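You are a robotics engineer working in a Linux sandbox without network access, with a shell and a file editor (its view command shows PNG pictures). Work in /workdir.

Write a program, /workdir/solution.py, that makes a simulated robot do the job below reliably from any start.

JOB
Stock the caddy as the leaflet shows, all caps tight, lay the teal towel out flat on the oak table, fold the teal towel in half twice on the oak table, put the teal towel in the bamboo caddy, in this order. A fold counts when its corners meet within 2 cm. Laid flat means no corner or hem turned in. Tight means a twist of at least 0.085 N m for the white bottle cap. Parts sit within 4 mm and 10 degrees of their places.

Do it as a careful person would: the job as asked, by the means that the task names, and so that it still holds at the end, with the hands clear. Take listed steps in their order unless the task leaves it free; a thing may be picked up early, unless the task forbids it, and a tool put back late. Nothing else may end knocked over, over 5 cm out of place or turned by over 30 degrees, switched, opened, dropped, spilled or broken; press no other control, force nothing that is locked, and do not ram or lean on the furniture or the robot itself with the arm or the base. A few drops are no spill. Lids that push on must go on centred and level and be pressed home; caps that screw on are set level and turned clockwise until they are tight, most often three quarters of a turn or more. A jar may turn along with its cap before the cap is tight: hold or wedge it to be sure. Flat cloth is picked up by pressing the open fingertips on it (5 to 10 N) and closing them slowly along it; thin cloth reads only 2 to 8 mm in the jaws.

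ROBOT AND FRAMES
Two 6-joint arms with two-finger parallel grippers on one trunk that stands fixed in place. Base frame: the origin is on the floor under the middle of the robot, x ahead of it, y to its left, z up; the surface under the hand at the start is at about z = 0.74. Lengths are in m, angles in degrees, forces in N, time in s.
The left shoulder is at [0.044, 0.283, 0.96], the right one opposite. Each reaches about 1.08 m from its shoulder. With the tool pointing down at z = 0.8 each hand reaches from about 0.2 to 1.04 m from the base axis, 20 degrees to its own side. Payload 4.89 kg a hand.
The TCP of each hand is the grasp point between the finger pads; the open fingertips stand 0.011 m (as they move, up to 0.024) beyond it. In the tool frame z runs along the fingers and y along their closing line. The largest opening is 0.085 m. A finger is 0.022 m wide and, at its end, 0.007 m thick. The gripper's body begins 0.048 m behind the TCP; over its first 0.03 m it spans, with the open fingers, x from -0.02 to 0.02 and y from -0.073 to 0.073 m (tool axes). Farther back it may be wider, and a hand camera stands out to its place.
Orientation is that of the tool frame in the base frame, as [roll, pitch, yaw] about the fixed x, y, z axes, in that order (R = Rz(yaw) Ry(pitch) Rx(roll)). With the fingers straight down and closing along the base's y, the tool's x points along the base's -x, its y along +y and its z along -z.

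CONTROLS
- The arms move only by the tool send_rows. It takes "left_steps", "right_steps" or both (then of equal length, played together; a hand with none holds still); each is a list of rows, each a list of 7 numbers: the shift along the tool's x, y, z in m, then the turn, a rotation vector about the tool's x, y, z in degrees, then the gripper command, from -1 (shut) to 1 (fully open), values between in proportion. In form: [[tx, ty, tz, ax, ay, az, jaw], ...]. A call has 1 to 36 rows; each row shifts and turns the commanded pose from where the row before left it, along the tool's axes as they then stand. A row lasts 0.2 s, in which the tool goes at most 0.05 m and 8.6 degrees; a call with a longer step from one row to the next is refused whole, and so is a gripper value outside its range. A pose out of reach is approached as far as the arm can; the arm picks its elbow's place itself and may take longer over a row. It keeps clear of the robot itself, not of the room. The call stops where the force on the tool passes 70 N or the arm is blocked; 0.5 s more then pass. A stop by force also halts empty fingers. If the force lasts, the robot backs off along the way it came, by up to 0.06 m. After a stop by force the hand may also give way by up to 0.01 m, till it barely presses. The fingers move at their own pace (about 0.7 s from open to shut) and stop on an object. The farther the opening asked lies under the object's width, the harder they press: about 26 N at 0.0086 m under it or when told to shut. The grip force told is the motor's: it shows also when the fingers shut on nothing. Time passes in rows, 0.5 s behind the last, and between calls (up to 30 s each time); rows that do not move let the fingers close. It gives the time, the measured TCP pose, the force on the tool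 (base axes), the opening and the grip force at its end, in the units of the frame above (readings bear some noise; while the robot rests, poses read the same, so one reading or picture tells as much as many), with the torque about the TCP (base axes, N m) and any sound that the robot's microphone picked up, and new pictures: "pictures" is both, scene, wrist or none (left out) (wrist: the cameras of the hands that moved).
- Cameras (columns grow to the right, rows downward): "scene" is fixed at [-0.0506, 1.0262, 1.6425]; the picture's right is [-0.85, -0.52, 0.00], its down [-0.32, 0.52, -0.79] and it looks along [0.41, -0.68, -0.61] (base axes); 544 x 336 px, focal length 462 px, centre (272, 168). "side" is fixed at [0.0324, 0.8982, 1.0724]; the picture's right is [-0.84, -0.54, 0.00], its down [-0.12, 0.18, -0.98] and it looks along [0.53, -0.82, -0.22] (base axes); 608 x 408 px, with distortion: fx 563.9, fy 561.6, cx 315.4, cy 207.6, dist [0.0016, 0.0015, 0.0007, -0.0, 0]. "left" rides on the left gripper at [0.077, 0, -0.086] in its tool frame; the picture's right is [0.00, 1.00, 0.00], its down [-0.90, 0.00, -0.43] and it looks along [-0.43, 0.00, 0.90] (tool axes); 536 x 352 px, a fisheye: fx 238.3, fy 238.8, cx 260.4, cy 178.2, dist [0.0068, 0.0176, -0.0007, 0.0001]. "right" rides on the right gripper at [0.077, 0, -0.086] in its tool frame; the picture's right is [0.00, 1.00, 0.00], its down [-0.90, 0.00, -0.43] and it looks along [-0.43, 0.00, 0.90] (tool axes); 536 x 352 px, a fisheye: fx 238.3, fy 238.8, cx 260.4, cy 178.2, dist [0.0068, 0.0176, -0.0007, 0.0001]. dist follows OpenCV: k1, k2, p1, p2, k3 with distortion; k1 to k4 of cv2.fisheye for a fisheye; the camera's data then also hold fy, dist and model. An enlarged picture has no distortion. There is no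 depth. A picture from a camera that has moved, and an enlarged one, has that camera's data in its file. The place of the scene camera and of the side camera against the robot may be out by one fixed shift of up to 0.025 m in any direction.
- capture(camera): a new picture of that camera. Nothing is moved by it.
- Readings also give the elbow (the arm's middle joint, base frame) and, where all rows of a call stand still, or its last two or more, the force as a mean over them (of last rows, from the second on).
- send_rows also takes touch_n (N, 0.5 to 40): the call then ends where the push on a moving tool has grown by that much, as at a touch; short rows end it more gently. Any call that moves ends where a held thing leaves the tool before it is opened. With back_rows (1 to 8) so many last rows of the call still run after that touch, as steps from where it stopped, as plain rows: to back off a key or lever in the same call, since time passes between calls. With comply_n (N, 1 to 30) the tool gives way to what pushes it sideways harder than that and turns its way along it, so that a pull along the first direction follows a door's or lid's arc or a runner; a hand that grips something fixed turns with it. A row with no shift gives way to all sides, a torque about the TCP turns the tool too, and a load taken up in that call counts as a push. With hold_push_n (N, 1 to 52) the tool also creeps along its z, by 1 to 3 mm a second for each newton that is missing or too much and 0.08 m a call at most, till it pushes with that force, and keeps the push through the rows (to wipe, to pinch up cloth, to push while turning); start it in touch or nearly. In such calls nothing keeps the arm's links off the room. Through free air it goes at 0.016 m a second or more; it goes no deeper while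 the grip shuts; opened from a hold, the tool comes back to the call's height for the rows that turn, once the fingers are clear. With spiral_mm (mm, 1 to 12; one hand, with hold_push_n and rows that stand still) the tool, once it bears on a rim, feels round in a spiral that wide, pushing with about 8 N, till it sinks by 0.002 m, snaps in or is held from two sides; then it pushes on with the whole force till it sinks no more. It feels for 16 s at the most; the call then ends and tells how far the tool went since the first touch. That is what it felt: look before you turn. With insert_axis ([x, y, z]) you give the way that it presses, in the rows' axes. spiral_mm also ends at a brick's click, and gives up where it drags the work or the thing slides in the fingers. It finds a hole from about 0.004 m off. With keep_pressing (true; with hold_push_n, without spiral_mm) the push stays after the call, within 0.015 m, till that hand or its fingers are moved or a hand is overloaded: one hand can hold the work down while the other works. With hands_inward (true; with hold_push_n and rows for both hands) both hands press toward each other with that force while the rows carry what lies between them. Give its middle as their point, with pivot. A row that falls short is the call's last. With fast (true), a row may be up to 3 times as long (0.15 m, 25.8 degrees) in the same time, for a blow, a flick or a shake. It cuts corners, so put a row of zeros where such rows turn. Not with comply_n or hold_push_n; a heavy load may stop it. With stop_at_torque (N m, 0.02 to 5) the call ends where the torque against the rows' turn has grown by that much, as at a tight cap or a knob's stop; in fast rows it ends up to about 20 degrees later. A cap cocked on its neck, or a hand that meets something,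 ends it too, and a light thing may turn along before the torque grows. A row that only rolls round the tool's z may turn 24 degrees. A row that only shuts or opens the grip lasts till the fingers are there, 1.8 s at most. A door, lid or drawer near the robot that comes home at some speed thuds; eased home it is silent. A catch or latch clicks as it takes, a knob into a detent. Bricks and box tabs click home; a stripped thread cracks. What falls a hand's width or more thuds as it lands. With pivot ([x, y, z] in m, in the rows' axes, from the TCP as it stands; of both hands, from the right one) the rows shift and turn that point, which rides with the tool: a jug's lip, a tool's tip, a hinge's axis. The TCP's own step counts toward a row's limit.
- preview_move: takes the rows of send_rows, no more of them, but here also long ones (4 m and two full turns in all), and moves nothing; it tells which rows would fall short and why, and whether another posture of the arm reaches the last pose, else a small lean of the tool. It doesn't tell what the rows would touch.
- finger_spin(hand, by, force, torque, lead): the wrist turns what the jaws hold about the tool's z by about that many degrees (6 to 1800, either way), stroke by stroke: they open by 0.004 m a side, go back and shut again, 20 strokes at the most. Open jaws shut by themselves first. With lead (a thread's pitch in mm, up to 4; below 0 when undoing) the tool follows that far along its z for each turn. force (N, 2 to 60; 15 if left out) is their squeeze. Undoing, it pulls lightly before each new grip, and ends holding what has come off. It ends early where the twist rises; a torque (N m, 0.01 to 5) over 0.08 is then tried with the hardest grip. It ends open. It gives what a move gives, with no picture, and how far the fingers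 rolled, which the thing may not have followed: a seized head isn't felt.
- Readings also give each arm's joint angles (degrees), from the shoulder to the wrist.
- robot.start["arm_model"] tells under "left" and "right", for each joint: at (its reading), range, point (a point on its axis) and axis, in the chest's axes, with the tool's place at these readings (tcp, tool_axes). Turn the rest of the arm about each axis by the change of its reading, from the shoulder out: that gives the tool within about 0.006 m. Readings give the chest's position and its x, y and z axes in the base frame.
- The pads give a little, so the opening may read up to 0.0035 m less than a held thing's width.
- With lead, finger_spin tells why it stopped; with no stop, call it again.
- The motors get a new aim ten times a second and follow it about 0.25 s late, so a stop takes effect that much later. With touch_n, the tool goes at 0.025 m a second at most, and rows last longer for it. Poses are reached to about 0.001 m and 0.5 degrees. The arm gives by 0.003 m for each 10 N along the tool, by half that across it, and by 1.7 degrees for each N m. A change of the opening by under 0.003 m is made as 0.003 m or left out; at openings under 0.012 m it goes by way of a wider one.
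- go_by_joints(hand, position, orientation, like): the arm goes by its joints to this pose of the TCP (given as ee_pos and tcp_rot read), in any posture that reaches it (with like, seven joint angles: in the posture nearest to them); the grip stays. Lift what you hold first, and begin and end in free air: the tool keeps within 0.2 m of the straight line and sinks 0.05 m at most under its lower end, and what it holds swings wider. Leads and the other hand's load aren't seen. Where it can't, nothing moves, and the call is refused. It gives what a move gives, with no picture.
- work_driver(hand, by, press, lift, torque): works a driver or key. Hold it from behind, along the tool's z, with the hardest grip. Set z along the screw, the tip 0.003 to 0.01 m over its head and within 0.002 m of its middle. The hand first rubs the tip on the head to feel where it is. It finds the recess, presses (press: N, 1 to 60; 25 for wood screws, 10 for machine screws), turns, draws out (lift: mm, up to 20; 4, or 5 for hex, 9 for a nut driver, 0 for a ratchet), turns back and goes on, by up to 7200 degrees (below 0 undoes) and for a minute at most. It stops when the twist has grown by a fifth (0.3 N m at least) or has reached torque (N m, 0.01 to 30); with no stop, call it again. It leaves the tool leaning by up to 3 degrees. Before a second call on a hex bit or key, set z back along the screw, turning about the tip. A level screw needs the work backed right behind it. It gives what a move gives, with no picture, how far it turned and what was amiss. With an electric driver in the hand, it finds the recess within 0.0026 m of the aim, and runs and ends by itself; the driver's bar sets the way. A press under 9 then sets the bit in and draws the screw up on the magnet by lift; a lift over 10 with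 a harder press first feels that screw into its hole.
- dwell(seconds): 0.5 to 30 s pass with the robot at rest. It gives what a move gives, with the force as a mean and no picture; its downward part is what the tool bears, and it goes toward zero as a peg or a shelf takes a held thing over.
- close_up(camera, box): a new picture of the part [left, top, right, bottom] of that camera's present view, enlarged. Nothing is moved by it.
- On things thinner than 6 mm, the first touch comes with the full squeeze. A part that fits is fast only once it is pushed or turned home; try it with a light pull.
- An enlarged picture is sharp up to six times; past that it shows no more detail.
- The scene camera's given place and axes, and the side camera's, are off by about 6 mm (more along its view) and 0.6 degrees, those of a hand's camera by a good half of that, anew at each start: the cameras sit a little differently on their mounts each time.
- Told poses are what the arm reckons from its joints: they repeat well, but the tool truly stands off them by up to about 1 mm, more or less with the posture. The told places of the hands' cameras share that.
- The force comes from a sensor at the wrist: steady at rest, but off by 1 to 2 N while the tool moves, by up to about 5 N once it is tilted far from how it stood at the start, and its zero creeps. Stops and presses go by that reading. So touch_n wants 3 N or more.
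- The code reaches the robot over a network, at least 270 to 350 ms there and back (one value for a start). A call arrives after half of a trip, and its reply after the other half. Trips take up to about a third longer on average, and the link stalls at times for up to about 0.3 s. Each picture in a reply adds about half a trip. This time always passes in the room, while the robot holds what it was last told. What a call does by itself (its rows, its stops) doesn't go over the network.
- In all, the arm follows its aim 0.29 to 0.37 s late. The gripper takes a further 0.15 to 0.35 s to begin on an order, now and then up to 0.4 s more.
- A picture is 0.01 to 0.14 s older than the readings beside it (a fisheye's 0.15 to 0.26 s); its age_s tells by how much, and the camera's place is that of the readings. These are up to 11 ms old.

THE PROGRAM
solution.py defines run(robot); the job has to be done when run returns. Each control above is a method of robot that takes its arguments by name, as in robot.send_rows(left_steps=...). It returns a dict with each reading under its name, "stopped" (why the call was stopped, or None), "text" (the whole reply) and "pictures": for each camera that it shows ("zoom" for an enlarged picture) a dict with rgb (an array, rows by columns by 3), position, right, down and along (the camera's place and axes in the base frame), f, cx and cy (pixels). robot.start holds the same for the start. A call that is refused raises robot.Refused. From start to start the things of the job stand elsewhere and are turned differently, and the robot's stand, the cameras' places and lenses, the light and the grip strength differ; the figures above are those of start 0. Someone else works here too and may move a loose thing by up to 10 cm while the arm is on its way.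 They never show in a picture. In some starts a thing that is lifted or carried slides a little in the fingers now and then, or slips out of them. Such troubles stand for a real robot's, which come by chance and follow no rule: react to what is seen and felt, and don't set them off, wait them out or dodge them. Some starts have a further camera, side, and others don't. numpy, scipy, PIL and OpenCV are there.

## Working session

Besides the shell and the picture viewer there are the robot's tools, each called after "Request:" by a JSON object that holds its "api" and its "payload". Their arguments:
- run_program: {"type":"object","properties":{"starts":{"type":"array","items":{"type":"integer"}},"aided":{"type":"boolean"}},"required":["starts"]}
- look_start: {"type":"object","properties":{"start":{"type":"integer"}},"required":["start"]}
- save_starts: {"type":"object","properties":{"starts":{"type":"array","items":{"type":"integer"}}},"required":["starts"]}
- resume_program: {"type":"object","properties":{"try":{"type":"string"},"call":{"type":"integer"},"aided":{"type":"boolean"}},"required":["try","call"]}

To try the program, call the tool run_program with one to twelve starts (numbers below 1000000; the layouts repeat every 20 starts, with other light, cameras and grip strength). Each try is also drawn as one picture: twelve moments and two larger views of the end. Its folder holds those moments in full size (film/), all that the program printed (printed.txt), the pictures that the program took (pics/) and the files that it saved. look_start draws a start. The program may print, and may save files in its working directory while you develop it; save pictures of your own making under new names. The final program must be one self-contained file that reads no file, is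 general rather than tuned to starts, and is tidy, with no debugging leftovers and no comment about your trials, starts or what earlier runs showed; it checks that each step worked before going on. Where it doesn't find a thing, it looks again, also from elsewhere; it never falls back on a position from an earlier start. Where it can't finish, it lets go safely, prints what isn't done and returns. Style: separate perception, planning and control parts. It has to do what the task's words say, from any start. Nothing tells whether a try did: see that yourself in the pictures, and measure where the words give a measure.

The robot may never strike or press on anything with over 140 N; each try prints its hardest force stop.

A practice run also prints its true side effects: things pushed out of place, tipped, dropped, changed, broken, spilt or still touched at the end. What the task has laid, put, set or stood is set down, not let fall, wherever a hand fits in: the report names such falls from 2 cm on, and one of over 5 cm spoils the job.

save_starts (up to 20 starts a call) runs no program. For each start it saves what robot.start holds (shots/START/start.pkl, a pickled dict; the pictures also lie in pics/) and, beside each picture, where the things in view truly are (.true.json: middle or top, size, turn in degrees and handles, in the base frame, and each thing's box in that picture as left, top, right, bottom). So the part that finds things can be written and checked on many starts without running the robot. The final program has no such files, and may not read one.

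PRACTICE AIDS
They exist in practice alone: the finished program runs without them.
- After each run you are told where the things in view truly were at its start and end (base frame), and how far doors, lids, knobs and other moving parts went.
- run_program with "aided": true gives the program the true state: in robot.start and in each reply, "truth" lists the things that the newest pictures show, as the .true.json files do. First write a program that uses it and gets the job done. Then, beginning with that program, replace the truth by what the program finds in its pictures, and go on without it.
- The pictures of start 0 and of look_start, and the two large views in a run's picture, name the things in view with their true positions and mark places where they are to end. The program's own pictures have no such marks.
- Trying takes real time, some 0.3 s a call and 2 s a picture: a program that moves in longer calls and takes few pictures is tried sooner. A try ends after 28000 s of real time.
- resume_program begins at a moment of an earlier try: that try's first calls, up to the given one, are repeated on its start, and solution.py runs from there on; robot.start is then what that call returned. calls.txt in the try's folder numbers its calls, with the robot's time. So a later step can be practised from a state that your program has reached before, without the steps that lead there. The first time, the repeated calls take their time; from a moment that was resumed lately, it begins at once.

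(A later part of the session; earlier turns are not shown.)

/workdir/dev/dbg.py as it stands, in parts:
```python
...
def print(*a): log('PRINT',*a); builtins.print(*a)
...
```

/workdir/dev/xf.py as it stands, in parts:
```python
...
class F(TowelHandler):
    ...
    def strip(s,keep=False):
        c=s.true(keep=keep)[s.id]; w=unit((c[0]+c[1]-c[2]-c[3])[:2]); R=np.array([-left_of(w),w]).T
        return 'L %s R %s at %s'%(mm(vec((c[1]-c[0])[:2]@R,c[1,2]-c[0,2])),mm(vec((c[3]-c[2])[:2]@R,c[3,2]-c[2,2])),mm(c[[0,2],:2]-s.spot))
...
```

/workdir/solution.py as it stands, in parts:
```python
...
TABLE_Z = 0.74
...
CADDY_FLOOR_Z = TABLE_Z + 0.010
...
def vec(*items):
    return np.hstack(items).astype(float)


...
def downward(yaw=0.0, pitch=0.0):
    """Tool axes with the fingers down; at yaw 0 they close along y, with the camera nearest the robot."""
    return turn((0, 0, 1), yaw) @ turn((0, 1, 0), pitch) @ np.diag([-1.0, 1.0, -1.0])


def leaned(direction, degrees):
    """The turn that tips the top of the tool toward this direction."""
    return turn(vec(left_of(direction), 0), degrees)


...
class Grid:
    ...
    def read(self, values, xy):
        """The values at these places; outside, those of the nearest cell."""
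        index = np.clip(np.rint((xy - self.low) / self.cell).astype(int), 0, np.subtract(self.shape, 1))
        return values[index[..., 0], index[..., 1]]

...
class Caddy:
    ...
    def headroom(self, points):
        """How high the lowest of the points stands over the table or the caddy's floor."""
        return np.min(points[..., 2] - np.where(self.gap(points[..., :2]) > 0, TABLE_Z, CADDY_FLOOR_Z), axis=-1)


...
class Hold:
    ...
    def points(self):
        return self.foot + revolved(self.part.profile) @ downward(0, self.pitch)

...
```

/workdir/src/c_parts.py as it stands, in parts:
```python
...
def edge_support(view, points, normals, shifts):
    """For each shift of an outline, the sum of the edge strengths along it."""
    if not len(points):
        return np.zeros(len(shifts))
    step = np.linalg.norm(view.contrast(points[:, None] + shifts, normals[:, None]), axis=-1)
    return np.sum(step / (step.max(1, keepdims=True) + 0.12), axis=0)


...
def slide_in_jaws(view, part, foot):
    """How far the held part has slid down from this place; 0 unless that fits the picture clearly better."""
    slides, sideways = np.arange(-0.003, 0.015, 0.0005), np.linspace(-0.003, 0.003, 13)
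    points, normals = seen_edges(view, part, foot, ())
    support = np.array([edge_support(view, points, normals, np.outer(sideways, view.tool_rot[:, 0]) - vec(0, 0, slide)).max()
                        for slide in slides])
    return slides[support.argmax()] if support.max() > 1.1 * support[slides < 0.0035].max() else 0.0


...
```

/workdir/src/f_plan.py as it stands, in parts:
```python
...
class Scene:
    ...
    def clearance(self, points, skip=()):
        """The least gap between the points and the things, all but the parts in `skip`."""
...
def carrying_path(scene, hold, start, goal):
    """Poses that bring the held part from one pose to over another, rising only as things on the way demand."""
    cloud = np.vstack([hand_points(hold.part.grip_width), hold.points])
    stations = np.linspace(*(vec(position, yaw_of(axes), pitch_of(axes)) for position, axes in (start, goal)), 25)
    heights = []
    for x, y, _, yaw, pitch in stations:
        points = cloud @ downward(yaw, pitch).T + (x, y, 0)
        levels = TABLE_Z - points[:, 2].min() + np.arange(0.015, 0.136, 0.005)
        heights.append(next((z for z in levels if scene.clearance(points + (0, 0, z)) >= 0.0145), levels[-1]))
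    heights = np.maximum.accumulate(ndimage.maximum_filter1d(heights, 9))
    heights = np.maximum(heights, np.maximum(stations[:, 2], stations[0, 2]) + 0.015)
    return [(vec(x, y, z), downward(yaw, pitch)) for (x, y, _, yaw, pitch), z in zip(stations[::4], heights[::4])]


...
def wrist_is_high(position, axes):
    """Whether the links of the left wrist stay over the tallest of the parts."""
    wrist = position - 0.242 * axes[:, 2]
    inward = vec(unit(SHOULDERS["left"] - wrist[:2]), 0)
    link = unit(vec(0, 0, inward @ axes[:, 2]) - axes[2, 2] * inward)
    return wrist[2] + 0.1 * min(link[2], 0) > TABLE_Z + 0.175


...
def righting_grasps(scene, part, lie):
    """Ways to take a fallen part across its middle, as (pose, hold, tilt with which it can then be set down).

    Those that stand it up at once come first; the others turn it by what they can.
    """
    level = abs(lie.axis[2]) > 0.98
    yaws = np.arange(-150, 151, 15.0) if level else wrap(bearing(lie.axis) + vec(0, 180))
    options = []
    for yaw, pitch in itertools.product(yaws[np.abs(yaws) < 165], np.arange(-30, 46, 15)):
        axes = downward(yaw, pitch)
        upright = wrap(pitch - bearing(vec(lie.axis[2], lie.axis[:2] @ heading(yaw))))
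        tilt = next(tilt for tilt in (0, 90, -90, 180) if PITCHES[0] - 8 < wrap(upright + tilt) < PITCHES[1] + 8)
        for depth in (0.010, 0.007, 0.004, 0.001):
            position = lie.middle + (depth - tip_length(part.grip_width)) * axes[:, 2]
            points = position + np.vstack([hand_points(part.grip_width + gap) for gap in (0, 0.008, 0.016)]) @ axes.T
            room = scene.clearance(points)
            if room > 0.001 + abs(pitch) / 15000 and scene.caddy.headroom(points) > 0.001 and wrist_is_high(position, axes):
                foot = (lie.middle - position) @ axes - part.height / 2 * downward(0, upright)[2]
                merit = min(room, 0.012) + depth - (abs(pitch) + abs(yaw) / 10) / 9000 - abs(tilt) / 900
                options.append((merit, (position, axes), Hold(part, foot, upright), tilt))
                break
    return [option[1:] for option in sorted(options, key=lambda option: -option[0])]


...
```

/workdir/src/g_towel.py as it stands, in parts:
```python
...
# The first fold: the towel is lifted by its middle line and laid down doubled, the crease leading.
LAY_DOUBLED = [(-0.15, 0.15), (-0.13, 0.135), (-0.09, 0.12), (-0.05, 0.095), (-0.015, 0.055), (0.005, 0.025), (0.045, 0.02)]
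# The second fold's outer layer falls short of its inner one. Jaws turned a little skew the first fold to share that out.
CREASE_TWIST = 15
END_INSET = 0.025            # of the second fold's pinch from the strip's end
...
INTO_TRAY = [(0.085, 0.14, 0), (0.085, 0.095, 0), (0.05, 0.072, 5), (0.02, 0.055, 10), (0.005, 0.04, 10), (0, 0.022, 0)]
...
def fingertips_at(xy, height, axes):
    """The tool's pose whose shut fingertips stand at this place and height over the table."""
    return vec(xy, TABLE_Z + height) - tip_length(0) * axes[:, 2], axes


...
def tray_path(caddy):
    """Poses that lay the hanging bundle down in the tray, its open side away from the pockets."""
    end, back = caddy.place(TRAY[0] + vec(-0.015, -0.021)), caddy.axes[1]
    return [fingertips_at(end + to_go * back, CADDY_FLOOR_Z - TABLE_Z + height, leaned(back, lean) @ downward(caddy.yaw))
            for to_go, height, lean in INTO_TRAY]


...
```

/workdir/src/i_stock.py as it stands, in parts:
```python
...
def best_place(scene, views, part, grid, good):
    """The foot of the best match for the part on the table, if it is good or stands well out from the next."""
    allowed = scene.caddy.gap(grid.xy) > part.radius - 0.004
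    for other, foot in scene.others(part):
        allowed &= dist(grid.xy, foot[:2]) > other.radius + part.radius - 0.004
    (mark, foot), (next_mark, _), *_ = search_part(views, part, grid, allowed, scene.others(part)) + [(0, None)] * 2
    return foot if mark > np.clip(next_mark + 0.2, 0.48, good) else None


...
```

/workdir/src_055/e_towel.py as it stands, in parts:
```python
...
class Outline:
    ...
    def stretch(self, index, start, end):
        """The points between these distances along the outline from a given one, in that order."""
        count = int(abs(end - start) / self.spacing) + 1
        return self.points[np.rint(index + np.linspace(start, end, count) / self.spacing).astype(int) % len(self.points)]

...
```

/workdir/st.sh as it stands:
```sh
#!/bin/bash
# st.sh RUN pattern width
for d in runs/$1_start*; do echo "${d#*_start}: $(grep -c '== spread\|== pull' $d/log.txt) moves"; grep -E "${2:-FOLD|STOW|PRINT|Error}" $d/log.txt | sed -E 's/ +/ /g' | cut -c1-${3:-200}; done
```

```bash
cd /workdir && cat src/j_towel.py; cat dev/dbg.py
```

```text
# ======================================================================================
# The job: the towel
# ======================================================================================

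class TowelHandler:

    def __init__(self, rig, scene):
        self.rig, self.scene = rig, scene
        self.spot = work_spot(scene)
        self.place = scene.towel
        self.tried = []
        self.folded = False

    # ---- looking, pinching and letting go

    def look(self, height=0.38, thickness=0.005):
        """The towel's whole outline, seen from right above by the nearer hand's camera."""
        rig = self.rig
        for attempt in range(4):
            hand, other = ("left", "right") if self.place[1] > 0.08 else ("right", "left")
            over = vec(np.clip(self.place + vec(0.08 - 0.27 * height, 0), (0.36, -0.6), (0.75, 0.6)), TABLE_Z + height)
            aside = vec(0.45, SIDES[other] * max(SIDES[other] * over[1] + 0.5, 0.15), 1.08)
            rig.travel({hand: (over, downward()), other: (aside, downward(45 * SIDES[hand]))}, opening=0.085, settle=1)
            try:
                outline = Outline(rig.look(hand), over, 0.36, TABLE_Z + thickness)
            except Setback:
                self.place = find_towel(rig)
                continue
            self.place = outline.middle
            if outline.whole and dist(self.place, over[:2]) < 0.09 or attempt == 3:
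                return outline
            height = 0.38
        raise Setback("the towel was not found")

    def inspect(self, fold, toward=vec(0, 1)):
        """The folded towel's corners, if its outline shows that the fold has come out right."""
        outline = self.look(0.27, fold.thickness)
        box = outline.box(toward)
        if not fold.fits(outline, box):
            raise Setback(f"the {fold.name} is not neat")
        return box

    def approach(self, pinches):
        """The hands' ways to just over their pinches."""
        rig = self.rig
        rig.aims.update({hand: pinch.opening for hand, pinch in pinches.items()})
        return {hand: [rig.raised(hand, TRAVEL_Z),
                       (vec(pinch.point, TRAVEL_Z + 0.02), pinch.axes),
                       fingertips_at(pinch.point, 0.046, pinch.axes)] for hand, pinch in pinches.items()}

    def pinch(self, pinches):
        """Presses the open fingertips on the cloth and closes them along it."""
        rig = self.rig
        rig.move(self.approach(pinches))
        for hand, pinch in pinches.items():
            rig.try_move({hand: [fingertips_at(pinch.point, -0.012, pinch.axes)]}, touch_n=4)
        push = max(pinch.push for pinch in pinches.values())
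        rig.press(pinches, push)
        rig.grip(pinches, 0.0, hold_push_n=push)
        for hand in pinches:
            if self.holds(hand) and rig.squeeze(hand) < 15:
                rig.grip([hand], 0.02)
                rig.grip([hand], 0.0)
        self.check_grip(pinches)

    def pinch_layers(self, hand, pinch, layers):
        """Pinches the folded towel; unless all its layers came along, smooths it out again and says no."""
        self.pinch({hand: pinch})
        if self.rig.width(hand) > 0.0035 * layers:
            return True
        self.smooth_out(hand, pinch.opening)
        return False

    def smooth_out(self, hand, opening):
        """Lets go by drawing the fingertips apart on the cloth, which takes the pinched ridge out."""
        self.rig.grip([hand], opening, stages=8, hold_push_n=7)
        self.rig.move({hand: [self.rig.raised(hand, TRAVEL_Z + 0.03)]}, step=0.025)

    def holds(self, hand):
        return self.rig.width(hand) > 0.0015

    def check_grip(self, hands):
        if not all(map(self.holds, hands)):
            raise Setback("the towel is not in the fingers")

    def let_go(self, hands, opening=0.03, back=0.07):
        """Opens the fingers, draws them back out of the cloth, and raises the hands upright."""
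        rig = self.rig
        rig.grip(hands, opening)
        clear = {hand: rig.position(hand) - back * rig.axes(hand)[:, 2] for hand in hands}
        rig.move({hand: [(position, None), (position + vec(0, 0, 0.06), downward(yaw_of(rig.axes(hand))))]
                  for hand, position in clear.items()})

    def trail_down(self, hands):
        """Lays what hangs from the hands over the work spot, and lets go."""
        rig = self.rig
        now = np.mean([rig.position(hand) for hand in hands], axis=0)
        middle = self.spot + vec(0, 0.1 * (hands == ["left"]))
        goals = (vec(middle + vec(0.07, 0), min(now[2], TABLE_Z + 0.33)), vec(middle - vec(0.12, 0), TABLE_Z + 0.045))
        rig.try_move({hand: [(rig.position(hand) + goal - now, None) for goal in goals] for hand in hands}, step=0.025)
        self.place = middle
        self.let_go(hands)

    def recover(self):
        """Frees the hands; what they still hold aloft is laid down first."""
        rig = self.rig
        holding = [hand for hand in SIDES if rig.aims[hand] == 0 and self.holds(hand)]
        empty = [hand for hand in SIDES if hand not in holding]
        if empty:
            rig.grip(empty, 0.04)
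            rig.move({hand: [rig.raised(hand, TRAVEL_Z)] for hand in empty})
        if holding and min(rig.position(hand)[2] for hand in holding) > TABLE_Z + 0.08:
            if empty:
                rig.travel({hand: PARKED[hand] for hand in empty})
            self.trail_down(holding)
        elif holding:
            self.let_go(holding)

    # ---- laying it out flat

    def take_corner(self, outline, direction):
        """Pinches the corner that lies foremost this way with the right hand."""
        self.rig.travel({"left": PARKED["left"]})
        for pinch in pulling_options(self.scene, outline, direction, self.tried):
            if self.rig.reaches(self.approach({"right": pinch})):
                self.tried.append(pinch.point)
                self.pinch({"right": pinch})
                return pinch
        raise Setback("no corner of the towel can be pinched")

    def pull(self, outline, direction):
        """Pulls the towel over the work spot by its foremost corner."""
        pinch = self.take_corner(outline, direction)
        goal = self.spot + 0.13 * direction
        self.rig.move({"right": [fingertips_at(pinch.point, 0.03, pinch.axes), fingertips_at(goal, 0.03, pinch.axes),
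                                 fingertips_at(goal + 0.01 * direction, 0.012, pinch.axes)]}, step=0.025)
        self.let_go(["right"])
        self.place, self.tried = self.spot, []

    def shake_out(self, outline):
        """Opens up a folded towel: lifts it by a loose corner till it hangs free, and trails it down."""
        pinch = self.take_corner(outline, heading(135))
        self.rig.move({"right": [fingertips_at(pinch.point, 0.06, pinch.axes),
                                 fingertips_at(self.spot + vec(0.07, 0), 0.40, pinch.axes)]}, step=0.03, settle=3)
        self.check_grip(["right"])
        self.trail_down(["right"])
        self.tried = []

    def hang(self, pinches):
        """Lifts the towel by two corners and draws the hem between them straight; gives the hands' span."""
        rig = self.rig
        self.pinch(pinches)
        left, right = (pinches[hand].point for hand in SIDES)
        span = min(dist(left, right), HEM_SPAN)
        high = hem_poses(self.spot, 0.33, span)
        turned = hem_poses((left + right + 2 * self.spot) / 4, 0.2, span, yaw=wrap(bearing(left - right) - 90) / 2)
        rig.move({hand: [(rig.position(hand) + vec(0, 0, 0.05), None), turned[hand], high[hand]] for hand in SIDES},
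                 step=0.03)
        self.check_grip(SIDES)
        if span < HEM_SPAN - 0.005:
            wide = hem_poses(self.spot, 0.33, HEM_SPAN)
            taut = not rig.try_move({hand: [wide[hand]] for hand in SIDES}, touch_n=3)
            span = dist(rig.position("left"), rig.position("right")) - 0.01 * taut
        return span

    def spread(self, pinches, way):
        """Lifts the towel by a hem and lays it down, with that hem leading."""
        self.tried += [pinch.point for pinch in pinches.values()]
        span = self.hang(pinches)
        free_hem = self.spot - vec(way * (TOWEL_SIDE / 2 + 0.008), 0)
        self.rig.move(hem_path(free_hem, way, [(TRAIL[0][0], 0.31)] + LAY_OUT, span), step=0.022)
        self.check_grip(SIDES)
        self.let_go(SIDES)
        self.place, self.tried = self.spot, [self.rig.position(hand)[:2] for hand in SIDES]

    def flattening_step(self, outline):
        shift = self.spot - outline.middle
        options = (option for option in spreading_options(self.scene, outline, self.tried)
                   if self.rig.reaches(self.approach(option[1])))
        cost, pinches, way = next(options, (np.inf, None, None))
        if cost < (1.0 if np.linalg.norm(shift) > 0.08 else 2.5):
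            self.spread(pinches, way)
        else:
            self.pull(outline, unit(shift))

    def fetch(self, outline):
        """Brings the towel from the caddy back onto the work spot."""
        rig = self.rig
        rig.travel({"right": PARKED["right"]})
        self.pinch({"left": rescue_pinch(self.scene, outline)})
        rig.move({"left": [rig.raised("left", TABLE_Z + 0.32)]}, step=0.025)
        self.trail_down(["left"])

    def flatten(self):
        """Lays the towel out flat; gives its corners."""
        stuck = 4 * self.folded   # steps since it last lay more than half open
        for _ in range(24):
            outline = self.look()
            corners = outline.flat_corners()
            if corners is not None:
                return corners
            stuck = stuck + 1 if outline.area < 0.58 * TOWEL_SIDE ** 2 else 0
            try:
                if np.mean(self.scene.caddy.gap(outline.points) == 0) > 0.1:
                    self.fetch(outline)
                elif stuck > 4:
                    self.shake_out(outline)
                    stuck = 0
                else:
                    self.flattening_step(outline)
            except Setback as setback:
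                print("setback:", setback)
                self.recover()
        raise Setback("the towel did not come to lie flat")

    # ---- folding

    def fold_first(self, corners):
        """Lifts the towel by its middle line, so that the halves fall together, and lays it down doubled."""
        rig = self.rig
        pinches = crease_pinches(corners)
        self.pinch(pinches)
        span = dist(*(pinch.point for pinch in pinches.values()))
        laying = doubling_path(self.scene, self.spot, span)
        rig.move({hand: [rig.raised(hand, TABLE_Z + 0.13), laying[hand][0]] for hand in SIDES}, step=0.02, settle=2)
        self.check_grip(SIDES)
        rig.move(laying, step=0.015)
        self.check_grip(SIDES)
        self.let_go(SIDES, back=0.03)
        self.place = self.spot

    def fold_second(self):
        """Takes both layers at the strip's right end and turns that half over onto the other."""
        rig = self.rig
        for push in (8, 10, 12):
            box = self.inspect(STRIP)
            pinch = end_pinch(box, push)
            if self.pinch_layers("right", pinch, 2):
                break
        else:
            raise Setback("the fingers did not take both layers")
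        # The pinch drags the strip along a little, so its other end is measured again from the top of the arc.
        way = fold_way(box)
        corners = box[:2] - 0.016 * way
        rig.move({"right": arc_path(pinch.point, landing(corners.mean(0), way), ARC_UP)}, step=0.02, settle=1)
        view = rig.look("right")
        end = np.mean([corner_near(view, corner, unit(corner - corners.mean(0)) + way, TABLE_Z + 0.01)
                       for corner in corners], axis=0)
        rig.move({"right": arc_path(pinch.point, landing(end, way), ARC_DOWN)}, step=0.015)
        self.check_grip(["right"])
        self.let_go(["right"], opening=0.025)
        self.place = end - TOWEL_SIDE / 4 * way

    # ---- putting it in the caddy

    def take_bundle(self):
        for push in (16, 19, 22):
            pinch = bundle_pinch(self.inspect(SQUARE), push)
            self.rig.travel({"right": (vec(0.45, min(pinch.point[1] - 0.35, -0.45), 1.08), downward())})
            if self.pinch_layers("left", pinch, 4):
                return
        raise Setback("the fingers did not take all four layers")

    def stow(self):
        """Carries the folded towel over, looking for the caddy on the way, and lays it in the tray."""
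        rig, scene = self.rig, self.scene
        self.take_bundle()
        high, start = TABLE_Z + 0.27, rig.position("left")[:2]
        beside = scene.caddy.middle + 0.22 * unit(start - scene.caddy.middle)
        rig.move({"left": [rig.raised("left", high), (vec(beside, high), None)]}, step=0.025, settle=1)
        refit_caddy(scene, rig.look("left"))
        path = tray_path(scene.caddy)
        rig.move({"left": [(at_height(path[0][0], high), path[0][1])]}, step=0.025)
        self.check_grip(["left"])
        rig.move({"left": path}, step=0.015)
        rig.try_move({"left": [(rig.position("left") - vec(0, 0, 0.04), None)]}, touch_n=6)
        self.smooth_out("left", 0.08)
        self.place = scene.caddy.place(TRAY[0])
        box = self.inspect(STOWED, scene.caddy.axes[1])
        if np.abs((box - scene.caddy.place(TRAY[0])) @ scene.caddy.axes.T).max() > TRAY[1][0] + 0.008:
            raise Setback("the towel is not wholly in the tray")

    def fold_and_stow(self):
        corners = self.flatten()
        self.folded = True
        self.fold_first(corners)
        self.fold_second()
        self.stow()
import builtins, time as _time, pickle as _pickle
np.set_printoptions(precision=4, suppress=True, linewidth=200)
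_LOG=[None]; _TRUTH={}; _VIEWS=[]; _T0=_time.time()
_N={'brush':'face brush','jar':'cotton pad jar','bottle':'micellar water bottle','cover':'brush cover','lid':'bamboo jar lid','cap':'white bottle cap'}
def log(*a):
    if _LOG[0] is None: _LOG[0]=open('log.txt','a')
    builtins.print(*a,file=_LOG[0],flush=True)
def print(*a): log('PRINT',*a); builtins.print(*a)
class _Robot:
    def __init__(s,r): s.r=r; s.start=r.start; s.Refused=r.Refused; s.n=0; s._truth(r.start)
    def _truth(s,rep):
        for t in rep.get('truth',[]) or []: _TRUTH[t['name']+('_top' if 'top' in t else '')]=t
    def __getattr__(s,name):
        def call(**k):
            rep=getattr(s.r,name)(**k); s.n+=1; s._truth(rep)
            if name=='preview_move':
                if 'fall short' in rep['text']: log(s.n,'preview',rep['text'][:160].replace('\n',' '))
            elif name=='capture': log(s.n,'look',k['camera'])
            elif name!='close_up':
                hs=[h for h in('left','right') if h+'_steps' in k or k.get('hand')==h]
                o=' '.join(f'{a}={v}' for a,v in k.items() if 'steps' not in a and a!='pictures')
                log(s.n,'t%.0f'%rep['t'],*[f"{h[0]} {np.array(rep[h+'_ee_pos'])} y{wrap(rep[h+'_tcp_rot'][2]-180):.0f} F{rep[h+'_ft_force']} T{rep[h+'_wrist_torque'][2]} w{rep[h+'_grip_width']} g{rep[h+'_gripper_force']}" for h in hs],o,'STOP:'+rep['stopped'][:110] if rep['stopped'] else '',
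                    *[l[:150] for l in rep['text'].split('\n') if l and not l.startswith(('left','right','t:','chest','stopped'))])
            return rep
        return call
def _wrap(owner,name,after=None,before=None):
    f=getattr(owner,name) if isinstance(owner,type) else globals()[name]
    def g(*a,**k):
        if before: before(*a,**k)
        r=f(*a,**k)
        if after: after(r,*a,**k)
        return r
    setattr(owner,name,g) if isinstance(owner,type) else globals().__setitem__(name,g)
def _tp(part):
    t=_TRUTH.get(_N[part.name]); return (np.array(t['centre']),t['tilt']) if t else (np.zeros(3),0)
def _keep(r,rig,hand): _VIEWS.append((rig.robot.n,hand,r.picture,r.tool_pos,r.tool_rot,r.opening,r.mount.lever,r.mount.error.copy(),list(rig.state.get('truth',[]) or [])))
_wrap(Rig,'look',_keep)
def _hold(r,view,part,foot):
    c,tilt=_tp(part); log('   SLIDE',part.name,'%.1f'%(1000*r),'true off',((foot+vec(0,0,part.height/2)-c)*1000).round(1),tilt)
_wrap(None,'slide_in_jaws',_hold)
_wrap(Stocker,'twist_cap',lambda r,s,z,lean:(log('   TWIST',lean,r),_rel(r,s)),before=lambda s,*a:_rel(0,s))
def _refit(r,s,view,part,*a):
    f=s.scene.feet[part]; log('   PART',part.name,f,'moved %.4f'%r,'err',((f-_tp(part)[0])[:2]*1000).round(1),'like',likeness(view,part,f,s.scene.others(part)))
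_wrap(Stocker,'refit_part',_refit)
def _cad(r,views,*a,**k):
    t=_TRUTH.get('bamboo caddy',dict(centre=[0,0,0],yaw=0)); log('   CADDY err',((r[0].middle-t['centre'][:2])*1000).round(1),'%.1f'%wrap(r[0].yaw-90-t['yaw']),'share %.2f'%r[1],(views[0].mount.error*1000).round(1) if k.get('calibrate') else '')
_wrap(None,'fit_caddy',_cad)
def _sp(r,views,part,*a,**k): log('   SEARCH',part.name,len(views),[('%.2f'%m,f[:2].round(3).tolist()) for m,f in r[:2]])
_wrap(None,'search_part',_sp)
def _fp(r,views,part,foot,window,standing=()):
    if foot[2]>TABLE_Z+0.005: log('   INCADDY',part.name,r,'err',((r-_tp(part)[0])[:2]*1000).round(1),'like',likeness(views[0],part,r,standing))
_wrap(None,'fit_part',_fp)
def _rel(r,s):
    s.rig.look('left'); b,c=[_TRUTH.get(_N[k],dict(yaw=0,foot_top_z=0)) for k in('bottle','cap')]; log('   CAPREL',b['yaw'],wrap(c['yaw']-b['yaw']),c['foot_top_z'])
for _n in('stand','push_on','screw_on','recover','set_aside'): _wrap(Stocker,_n,before=lambda s,*a,_n=_n:log('==',_n,*[p.name for p in a]))
_wrap(Stocker,'press_top',lambda r,*a:log('   PROUD %.4f'%r))
_wrap(Stocker,'choose_grasp',lambda r,*a:log('   GRASP',r))
_wrap(None,'carrying_path',lambda r,sc,h,*a:log('   CARRY',[round(1000*((p+h.points@ax.T)[:,2].min()-TABLE_Z)) for p,ax in r]))
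def _lie(r,views,part,middle,*a):
    c,t=_tp(part); log('   LIE',part.name,len(views),'guess',_mm(middle-c),'err',_mm(r[0].middle-c),'tilt %.0f/%d'%(r[0].tilt,t),'m %.2f'%r[1],c,'az %.0f'%bearing(r[0].axis))
_wrap(None,'fit_lie',_lie)
_wrap(None,'righting_grasps',lambda r,*a:log('   RIGHTING',len(r),[(round(yaw_of(p[1])),round(pitch_of(p[1])),t) for p,h,t in r[:4]]))
_wrap(None,'setting_down_poses',lambda r,*a:log('   SETDOWN',a[-1],[(round(yaw_of(p[1])),round(pitch_of(p[1]))) for p in r[:4]]))
_wrap(Stocker,'retrieve',lambda r,s,p:log('   RETRIEVED',p.name,s.scene.feet[p],_tp(p)),before=lambda s,p:log('== retrieve',p.name))
def _tc():
    t=_TRUTH.get('teal towel'); return (np.array(t['own_corners']),t['lies_open']) if t else (np.zeros((4,3)),0)
_PIC=[]
def _outl(r,o,view,middle,half,z):
    c,lo=_tc(); g=Grid.around(middle,min(half,0.27),0.0015); im=np.ascontiguousarray(view.sample(at_height(g.xy,z))[::-1,::-1].clip(0,255).astype(np.uint8))
    h=min(half,0.27); px=lambda p:(int(round((middle[1]+h-p[1])/0.0015)),int(round((middle[0]+h-p[0])/0.0015)))
    for p in c: cv2.circle(im,px(p),2,(255,255,0),-1)
    for k in o.corners: cv2.putText(im,'%.1f'%k.doubt,px(k.point),0,0.4,(0,0,0),1)
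    cv2.putText(im,'%.2f/%.2f'%(o.area/0.09,lo),(4,14),0,0.5,(255,255,255),1)
    _PIC.append((im,px)); cv2.imwrite('o%02d.png'%len(_PIC),im[...,::-1])
    log('   OUTLINE',len(_PIC),'area %.3f'%(o.area/0.09),'open',lo,'whole',o.whole,'flat',o.flat_corners() is not None,c.tolist())
_wrap(Outline,'__init__',_outl)
def _pin(s,pinches,*a,**k):
    if not _PIC: return
    im,px=_PIC[-1]
    for h,p in pinches.items():
        d=p.opening/2*heading(p.yaw+90); cv2.line(im,px(p.point-d),px(p.point+d),(255,0,0) if h=='right' else (0,0,255),2)
    cv2.imwrite('o%02d.png'%len(_PIC),im[...,::-1])
_wrap(TowelHandler,'pinch',before=_pin)
for _n in('pull','spread','recover','fold_first','fold_second','stow','fetch','shake_out'):
    if hasattr(TowelHandler,_n): _wrap(TowelHandler,_n,before=lambda s,*a,_n=_n:log('==',_n,a[-1] if _n in('pull','spread') else ''))
def _spread(c): return max(dist(a[:2],b[:2]) for a in c for b in c)
_mm=lambda x:str((np.array(x)*1000).round().astype(int).tolist()).replace(' ','')
_H=[None]
_wrap(TowelHandler,'__init__',lambda r,s,*a:_H.__setitem__(0,s))
def _fits(r,f,o,b):
    s=_H[0]; c,_=_tc(); sides=dist(b,np.roll(b,-1,0)); tail=['box',_mm(sides),'f%.2f r%.3f'%(o.area/sides[::2].mean()/sides[1::2].mean(),o.roughness),'ok' if r else 'NO']
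    if f is STRIP:
        L,R=c[_ID[:2]],c[_ID[2:]]; tag='FOLD1'; log('  ',tag,'L',_mm(L[1]-L[0]),'R',_mm(R[1]-R[0]),*tail)
    else:
        tag='FOLD2' if f is SQUARE else 'STOW'; c=c[np.array(_ID)[[0,1,3,2]]]; way=unit(b[0]+b[1]-b[2]-b[3])
        log('  ',tag,'spread %.0f/%.0f'%(1000*_spread(c),1000*max(dist(a,b) for a in c for b in c)),_mm(np.c_[(c[1:,:2]-c[0,:2])@np.array([-left_of(way),way]).T,c[1:,2]-c[0,2]]),*tail,
            *(['mid',_mm((b.mean(0)-s.scene.caddy.place(TRAY[0]))@s.scene.caddy.axes.T)] if tag!='FOLD2' else []))
    _zoom(s,b,tag)
_wrap(Fold,'fits',_fits)
def _pl(r,s,hand,pinch,layers,*a): log('   LAYERS',layers,r,_W[0],a)
_W=[0]; _wrap(TowelHandler,'pinch',lambda r,s,p,*a,**k:_W.__setitem__(0,[(s.rig.width(h),s.rig.squeeze(h)) for h in p])); _wrap(TowelHandler,'pinch_layers',_pl)
def _hang(r,s,hands):
    if _HANG[0] and s.rig.position('left')[2]>TABLE_Z+0.15:
        _HANG[0]=0; s.rig.look('right'); c,_=_tc(); L,R=c[_ID[:2]],c[_ID[2:]]; log('   HANG',_mm(c[_ID,2]-TABLE_Z))
def _pinched(r,s,p,*a,**k):
    if _HANG[0] and len(p)==2:
        o=[]
        for h,ids in(('left',_ID[:2]),('right',_ID[2:])):
            v=s.rig.look(h); c,_=_tc(); o.append(_mm(c[ids,0]-s.rig.position(h)[0]))
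        log('   PINCHED',*o,_W[0],'regrip',_RG[0]); _RG[0]=0
_RG=[0]; _wrap(Rig,'grip',lambda r,s,h,o,**k:_RG.__setitem__(0,_RG[0]+(o==0.02)*(_HANG[0])))
_HANG=[0];  _wrap(TowelHandler,'fold_first',before=lambda *a:_HANG.__setitem__(0,1))
def _zoom(s,b,tag):
    v=_LAST[0]; p=v.project(at_height(b,TABLE_Z+0.015)); lo=np.maximum(p.min(0)-15,0); hi=np.minimum(p.max(0)+15,(535,351))
    try: z=s.rig.robot.close_up(camera=_CAM[0],box=[int(x) for x in(*lo,*hi)])['pictures']['zoom']
    except Exception as e: log('zoom',e); return
    cv2.imwrite('z%s_%d.png'%(tag,len(_PIC)),z['rgb'][...,::-1]); _VIEWS.append((s.rig.robot.n,'zoom'+tag,z,v.tool_pos,v.tool_rot,v.opening,v.mount.lever,v.mount.error.copy(),list(_TRUTH.values())))
_LAST=[None]; _ID=[0,1,2,3]
def _ids(s,seen):
    c,_=_tc(); log('   FLAT err',_mm([p-c[dist(c[:,:2],p).argmin(),:2] for p in seen]),'sides',_mm(dist(seen,np.roll(seen,-1,0)))); o=np.argsort(-c[:,1]).reshape(2,2); _ID[:]=[int(k) for h in o for k in h[np.argsort(-c[h,0])]]
_wrap(TowelHandler,'fold_first',before=_ids)
_CAM=['right']; _wrap(Rig,'look',lambda r,rig,h:(_LAST.__setitem__(0,r),_CAM.__setitem__(0,h)))
_wrap(None,'corner_near',lambda r,v,e,*a:log('   CORNER',r,'vs expected',((r-e)*1000).round(),'vs true',min((((r-c[:2])*1000).round().tolist() for c in _tc()[0]),key=np.linalg.norm)))
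_wrap(None,'doubling_path',lambda r,*a:log('   FOLDLEAN %.0f'%np.degrees(np.arccos(-r['left'][-1][1][2,2]))))
_wrap(None,'work_spot',lambda r,*a:log('   SPOT',r))
_wrap(None,'spreading_options',lambda r,*a:log('   OPTS',[('%.2f'%c,w) for c,p,w in r[:4]]))
_CL=[1,None]
def _clear(rig,paths,*a,**k):
    if _H[0] is None: return
    sc=_H[0].scene
    for h,ps in paths.items():
        p0,ax=rig.position(h),rig.axes(h)
        for p,a_ in ps:
            p=p0 if p is None else p; ax=ax if a_ is None else a_
            for t in(0.5,1):
                pts=p0+t*(p-p0)+hand_points(rig.aims[h])@ax.T
                c=min(np.hypot(np.maximum(dist(pts[:,:2],f[:2])-q.radius,0),np.maximum(pts[:,2]-f[2]-q.height,0)).min() for q,f in sc.others())
                if c<_CL[0]: _CL[:]=[c,(rig.robot.n,h,p.round(3))]
            p0=p
_wrap(Rig,'try_move',before=_clear)
_run=run
def run(robot):
    try: _run(_Robot(robot))
    except Exception:
        import traceback; log(traceback.format_exc()); builtins.print(traceback.format_exc()[-300:])
    finally:
        _pickle.dump(_VIEWS,open('views.pkl','wb')); log('   CLEAR %.3f'%_CL[0],_CL[1]); log('real %.0f s'%(_time.time()-_T0))
        for k,t in _TRUTH.items():
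            if k in _N.values(): log('END',k,t['centre'],t['tilt'],t['foot_top_z'])
```

```bash
cd /workdir && grep -h "SLIDE" runs/055_start*/log.txt runs/058_start*/log.txt | awk '{print}' | python3 -c "
import sys,re
for l in sys.stdin:
    m=re.search(r'SLIDE (\w+) ([-\d.]+) true off \[([^\]]*)\] (\d+)',l)
    if not m: continue
    o=[float(x) for x in m.group(3).split()]
    if abs(o[2])>2.5 or int(m.group(4))>2 or abs(float(m.group(2)))>2: print(l.strip())
"; grep -c SLIDE runs/055_start*/log.txt runs/058_start*/log.txt | tr '\n' ' '; ls runs/055_start28 runs/058_start74
```

```text
SLIDE jar 0.0 true off [-0.2  0.1  6.1] 0
SLIDE jar 0.0 true off [0.2 0.1 5.4] 0
SLIDE jar 5.5 true off [11.7  4.5 17.2] 21
SLIDE jar 0.0 true off [11.2  4.5 11.8] 21
SLIDE jar 0.0 true off [13.7  5.3 10.2] 30
runs/055_start20/log.txt:6 runs/055_start22/log.txt:6 runs/055_start23/log.txt:6 runs/055_start24/log.txt:6 runs/055_start25/log.txt:8 runs/055_start26/log.txt:6 runs/055_start28/log.txt:0 runs/055_start30/log.txt:6 runs/055_start31/log.txt:6 runs/055_start35/log.txt:6 runs/055_start36/log.txt:6 runs/055_start38/log.txt:1 runs/058_start61/log.txt:6 runs/058_start62/log.txt:1 runs/058_start63/log.txt:6 runs/058_start64/log.txt:6 runs/058_start66/log.txt:6 runs/058_start67/log.txt:7 runs/058_start69/log.txt:6 runs/058_start72/log.txt:7 runs/058_start73/log.txt:6 runs/058_start74/log.txt:11 runs/058_start77/log.txt:7 runs/058_start79/log.txt:7 runs/055_start28:
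calls.txt
film
film.png
log.txt
pics
printed.txt
solution.py
views.pkl

runs/058_start74:
calls.txt
film
film.png
log.txt
o01.png
o02.png
o03.png
o04.png
o05.png
o06.png
o07.png
o08.png
pics
printed.txt
solution.py
views.pkl
zFOLD1_4.png
zFOLD2_7.png
zSTOW_8.png
```

```bash
cd /workdir && grep -n "== stand jar" runs/058_start74/log.txt; awk '/== stand jar/{f=1} f{print; n++} n>34{exit}' runs/058_start74/log.txt | cut -c1-190
```

```text
55:== stand jar
91:== stand jar
== stand jar
   GRASP (np.float64(0.0), 0)
40 t86 l [0.2817 0.2699 0.9199] y0 F[0.1, 0.2, -0.4] T0.01 w0.08 g0.1  
41 look left
   PART jar [0.2812 0.2694 0.74  ] moved 0.0003 err [-0.8  0.4] like 0.767867850526104
42 t88 l [0.2808 0.2694 0.8426] y0 F[-0.5, 0.0, -0.2] T0.02 w0.08 g0.1  
43 look left
   PART jar [0.2817 0.2692 0.74  ] moved 0.0005 err [-0.3  0.2] like 0.7809635506835
44 t92 l [0.2818 0.2694 0.7944] y0 F[-0.2, 0.3, 0.2] T0.02 w0.08 g0.1 touch_n=5 
45 t94 l [0.2816 0.2694 0.7947] y0 F[-0.5, 0.6, 0.1] T0.0 w0.0552 g42.0  
   CARRY [15, 17, 50, 50, 50, 50, 50]
46 t98 l [0.3898 0.1497 0.8456] y16 F[-3.5, 6.6, 1.5] T-0.14 w0.0556 g42.3  
47 look left
   SLIDE jar 5.5 true off [11.7  4.5 17.2] 21
   CADDY err [-31.2  56.9] -0.5 share 0.26 
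   CADDY err [-0.4  0.7] -0.4 share 0.59 
   CARRY [60, 60, 60, 60, 60, 60, 60]
48 t102 l [0.4197 0.0904 0.8607] y18 F[-0.4, 0.9, -1.3] T0.0 w0.0556 g42.1  
49 look left
   SLIDE jar 0.0 true off [11.2  4.5 11.8] 21
   CADDY err [-0.5  0.7] -0.4 share 0.74 
50 t104 l [0.4184 0.092  0.8605] y18 F[-0.2, 0.3, -1.3] T0.0 w0.0556 g41.7  
51 t106 l [0.4185 0.0916 0.8395] y18 F[0.3, 0.5, -0.7] T0.0 w0.0556 g41.6 touch_n=4 STOP:stopped in row 2 (left hand): the force on the tool changed by as much as was asked; the commanded po
52 t124 l [0.4257 0.0988 0.8334] y18 F[4.1, 2.7, 9.4] T-0.15 w0.0556 g41.8 hold_push_n=8 spiral_mm=4  the left tool went since the first touch: [0.0064, 0.0073, -0.0057]
PRINT setback: the jar did not go into its pocket
== recover
== set_aside
   CARRY [50, 50, 50, 50, 50, 50, 50]
53 t127 l [0.3831 0.2053 0.8458] y18 F[0.0, 0.6, -1.4] T0.01 w0.0556 g41.7  
54 t128 l [0.3847 0.2047 0.8511] y18 F[-0.6, 0.3, -1.5] T0.0 w0.0556 g41.4  
55 look left
   SLIDE jar 0.0 true off [13.7  5.3 10.2] 30
56 t131 l [0.385  0.2046 0.819 ] y18 F[0.5, 0.6, 1.4] T0.01 w0.0556 g41.4 touch_n=5 STOP:stopped in row 2 (left hand): the force on the tool changed by as much as was asked; the commanded po
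57 t133 l [0.3849 0.2047 0.819 ] y18 F[-0.2, 0.3, 0.4] T0.01 w0.0708 g0.0  
58 t135 l [0.3846 0.205  0.9097] y18 F[-0.4, 0.9, 0.0] T0.0 w0.0708 g0.1  
```

```bash
cd /workdir && ./st.sh 058 'FOLD[12]|STOW' 120
```

```text
61: 7 moves
 FOLD1 L [4,5,4] R [-1,5,7] box [143,301,147,296] f1.00 r0.012 ok
 FOLD2 spread 13/18 [[4,4,4],[3,7,10],[-3,-5,17]] box [144,152,144,147] f1.00 r0.011 ok
 STOW spread 11/18 [[3,1,5],[4,7,11],[4,-4,17]] box [149,151,143,144] f0.99 r0.011 ok mid [-1,0]
62: 0 moves
63: 3 moves
 FOLD1 L [3,9,5] R [-4,10,5] box [144,306,145,298] f1.00 r0.012 ok
 FOLD2 spread 19/24 [[4,8,4],[5,18,15],[3,8,18]] box [147,159,145,145] f0.99 r0.017 ok
 STOW spread 12/21 [[-3,6,6],[-3,6,17],[-6,-6,19]] box [149,150,140,148] f1.00 r0.012 ok mid [-1,3]
64: 6 moves
 FOLD1 L [-12,5,6] R [-10,2,5] box [150,300,150,298] f1.00 r0.013 ok
 FOLD2 spread 15/22 [[-13,5,6],[-12,7,12],[-8,-7,19]] box [145,155,149,145] f0.99 r0.012 ok
 STOW spread 19/24 [[-18,0,3],[-19,1,9],[-12,-10,18]] box [150,143,142,141] f0.99 r0.013 ok mid [1,-2]
66: 3 moves
 FOLD1 L [-4,5,11] R [-2,5,6] box [148,302,147,297] f1.00 r0.015 ok
 FOLD2 spread 15/23 [[-6,5,7],[-10,3,13],[-13,-7,18]] box [150,150,142,149] f0.99 r0.016 ok
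 STOW spread 14/19 [[0,11,7],[-4,12,13],[-5,-2,18]] box [147,157,141,141] f1.00 r0.009 ok mid [-2,4]
67: 5 moves
 FOLD1 L [5,6,5] R [-3,7,7] box [142,302,149,297] f1.00 r0.010 ok
 FOLD2 spread 59/77 [[5,7,5],[3,9,10],[13,-49,58]] box [140,154,146,146] f0.99 r0.067 NO
 FOLD1 L [4,2,8] R [4,2,4] box [146,295,144,299] f1.00 r0.011 ok
 FOLD2 spread 15/20 [[4,2,7],[5,7,14],[0,-7,19]] box [150,156,146,143] f0.99 r0.021 ok
 STOW spread 19/22 [[9,13,6],[11,15,12],[6,2,17]] box [158,157,141,142] f0.99 r0.018 ok mid [0,3]
69: 2 moves
 FOLD1 L [-4,7,9] R [-2,4,6] box [146,303,148,296] f1.00 r0.010 ok
 FOLD2 spread 13/21 [[-4,7,5],[-9,9,11],[-12,0,17]] box [148,151,144,146] f0.99 r0.012 ok
 STOW spread 13/20 [[-1,8,6],[-8,9,11],[-7,-4,18]] box [146,154,142,143] f1.00 r0.014 ok mid [-2,7]
72: 5 moves
 FOLD1 L [1,6,9] R [1,3,6] box [141,302,146,296] f1.00 r0.013 ok
 FOLD2 spread 65/79 [[-1,5,7],[3,10,11],[10,-55,56]] box [137,154,146,146] f0.99 r0.054 NO
 FOLD1 L [3,7,5] R [3,5,7] box [143,301,146,295] f1.00 r0.012 ok
 FOLD2 spread 10/17 [[2,7,5],[4,9,11],[-1,0,17]] box [142,150,145,146] f1.00 r0.014 ok
 STOW spread 15/17 [[1,11,5],[3,13,11],[-1,-1,17]] box [150,159,142,142] f0.99 r0.012 ok mid [-1,3]
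73: 2 moves
 FOLD1 L [4,6,6] R [1,4,5] box [144,303,144,296] f1.00 r0.011 ok
 FOLD2 spread 11/16 [[3,6,5],[1,8,11],[-3,-2,16]] box [143,153,144,145] f1.00 r0.017 ok
 STOW spread 11/17 [[5,4,5],[4,8,11],[1,-3,17]] box [149,154,143,142] f1.00 r0.016 ok mid [1,-2]
74: 2 moves
 FOLD1 L [-9,7,4] R [-5,7,7] box [151,302,148,299] f1.00 r0.011 ok
 FOLD2 spread 10/19 [[-8,6,4],[-8,4,11],[-6,-3,18]] box [144,152,146,146] f0.99 r0.014 ok
 STOW spread 14/21 [[-12,7,3],[-13,5,11],[-10,-6,17]] box [152,148,139,142] f0.99 r0.013 ok mid [-1,1]
77: 3 moves
 FOLD1 L [-13,5,3] R [-8,7,6] box [150,302,149,299] f1.00 r0.010 ok
 FOLD2 spread 14/20 [[-13,5,3],[-11,4,11],[-8,-3,18]] box [144,151,146,145] f0.99 r0.011 ok
 STOW spread 13/18 [[-9,9,4],[-8,9,10],[-2,0,18]] box [147,150,140,142] f0.99 r0.011 ok mid [-2,-2]
79: 2 moves
 FOLD1 L [-4,9,6] R [-5,3,6] box [150,300,147,296] f1.00 r0.011 ok
 FOLD2 spread 14/19 [[-4,7,5],[-6,13,11],[-6,3,18]] box [143,155,148,145] f0.99 r0.015 ok
 STOW spread 14/20 [[-8,8,5],[-8,11,11],[-8,-3,18]] box [148,152,141,144] f0.99 r0.012 ok mid [-1,2]
```

```bash
cd /workdir && awk 'length>120{print FILENAME": "FNR": "length}' src/*.py
```

```text
src/c_parts.py: 104: 125
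src/e_towel.py: 56: 121
src/f_plan.py: 168: 124
src/g_towel.py: 15: 124
src/g_towel.py: 16: 121
src/g_towel.py: 218: 121
```

```bash
cd /workdir && cp -r src src_058 && python3 - <<'EOF'
import re
def sub(f,a,b):
    s=open(f).read(); assert s.count(a)==1,(f,a,s.count(a)); open(f,'w').write(s.replace(a,b))
sub('src/i_stock.py','np.clip(next_mark + 0.2, 0.48, good)','np.clip(next_mark + 0.2, good - 0.12, good)')
sub('src/f_plan.py','''        heights.append(next((z for z in levels if scene.clearance(points + (0, 0, z)) >= 0.0145), levels[-1]))''',
'''        clear = (z for z in levels if scene.clearance(points + (0, 0, z - 0.008)) >= 0.0145)   # it may slide down
        heights.append(next(clear, levels[-1]))''')
sub('src/f_plan.py','np.arange(0.015, 0.136, 0.005)','np.arange(0.015, 0.141, 0.005)')
sub('src/c_parts.py','''    support = np.array([edge_support(view, points, normals, np.outer(sideways, view.tool_rot[:, 0]) - vec(0, 0, slide)).max()
                        for slide in slides])''','''    shifts = np.outer(sideways, view.tool_rot[:, 0])
    support = np.array([edge_support(view, points, normals, shifts - vec(0, 0, slide)).max() for slide in slides])''')
sub('src/e_towel.py','''        count = int(abs(end - start) / self.spacing) + 1
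        return self.points[np.rint(index + np.linspace(start, end, count) / self.spacing).astype(int) % len(self.points)]''',
'''        steps = np.linspace(start, end, int(abs(end - start) / self.spacing) + 1) / self.spacing
        return self.points[np.rint(index + steps).astype(int) % len(self.points)]''')
sub('src/f_plan.py','''            room = scene.clearance(points)
            if room > 0.001 + abs(pitch) / 15000 and scene.caddy.headroom(points) > 0.001 and wrist_is_high(position, axes):''',
'''            room, headroom = scene.clearance(points), scene.caddy.headroom(points)
            if room > 0.001 + abs(pitch) / 15000 and headroom > 0.001 and wrist_is_high(position, axes):''')
sub('src/g_towel.py','''LAY_DOUBLED = [(-0.15, 0.15), (-0.13, 0.135), (-0.09, 0.12), (-0.05, 0.095), (-0.015, 0.055), (0.005, 0.025), (0.045, 0.02)]
# The second fold's outer layer falls short of its inner one. Jaws turned a little skew the first fold to share that out.''',
'''LAY_DOUBLED = [(-0.15, 0.15), (-0.13, 0.135), (-0.09, 0.12), (-0.05, 0.095), (-0.015, 0.055), (0.005, 0.025),
               (0.045, 0.02)]
# The second fold's outer layer falls short of its inner one. Turned jaws skew the first fold to share that out.''')
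sub('src/g_towel.py','''    return [fingertips_at(end + to_go * back, CADDY_FLOOR_Z - TABLE_Z + height, leaned(back, lean) @ downward(caddy.yaw))
            for to_go, height, lean in INTO_TRAY]''','''    floor = CADDY_FLOOR_Z - TABLE_Z
    return [fingertips_at(end + to_go * back, floor + height, leaned(back, lean) @ downward(caddy.yaw))
            for to_go, height, lean in INTO_TRAY]''')
EOF
awk 'length>120{print FILENAME": "FNR": "length}' src/*.py; ./mk.sh && echo built && wc -l solution.py && python3 -m pyflakes solution.py 2>&1 | head
```

```text
built
2257 solution.py
python3.13: No module named pyflakes
```

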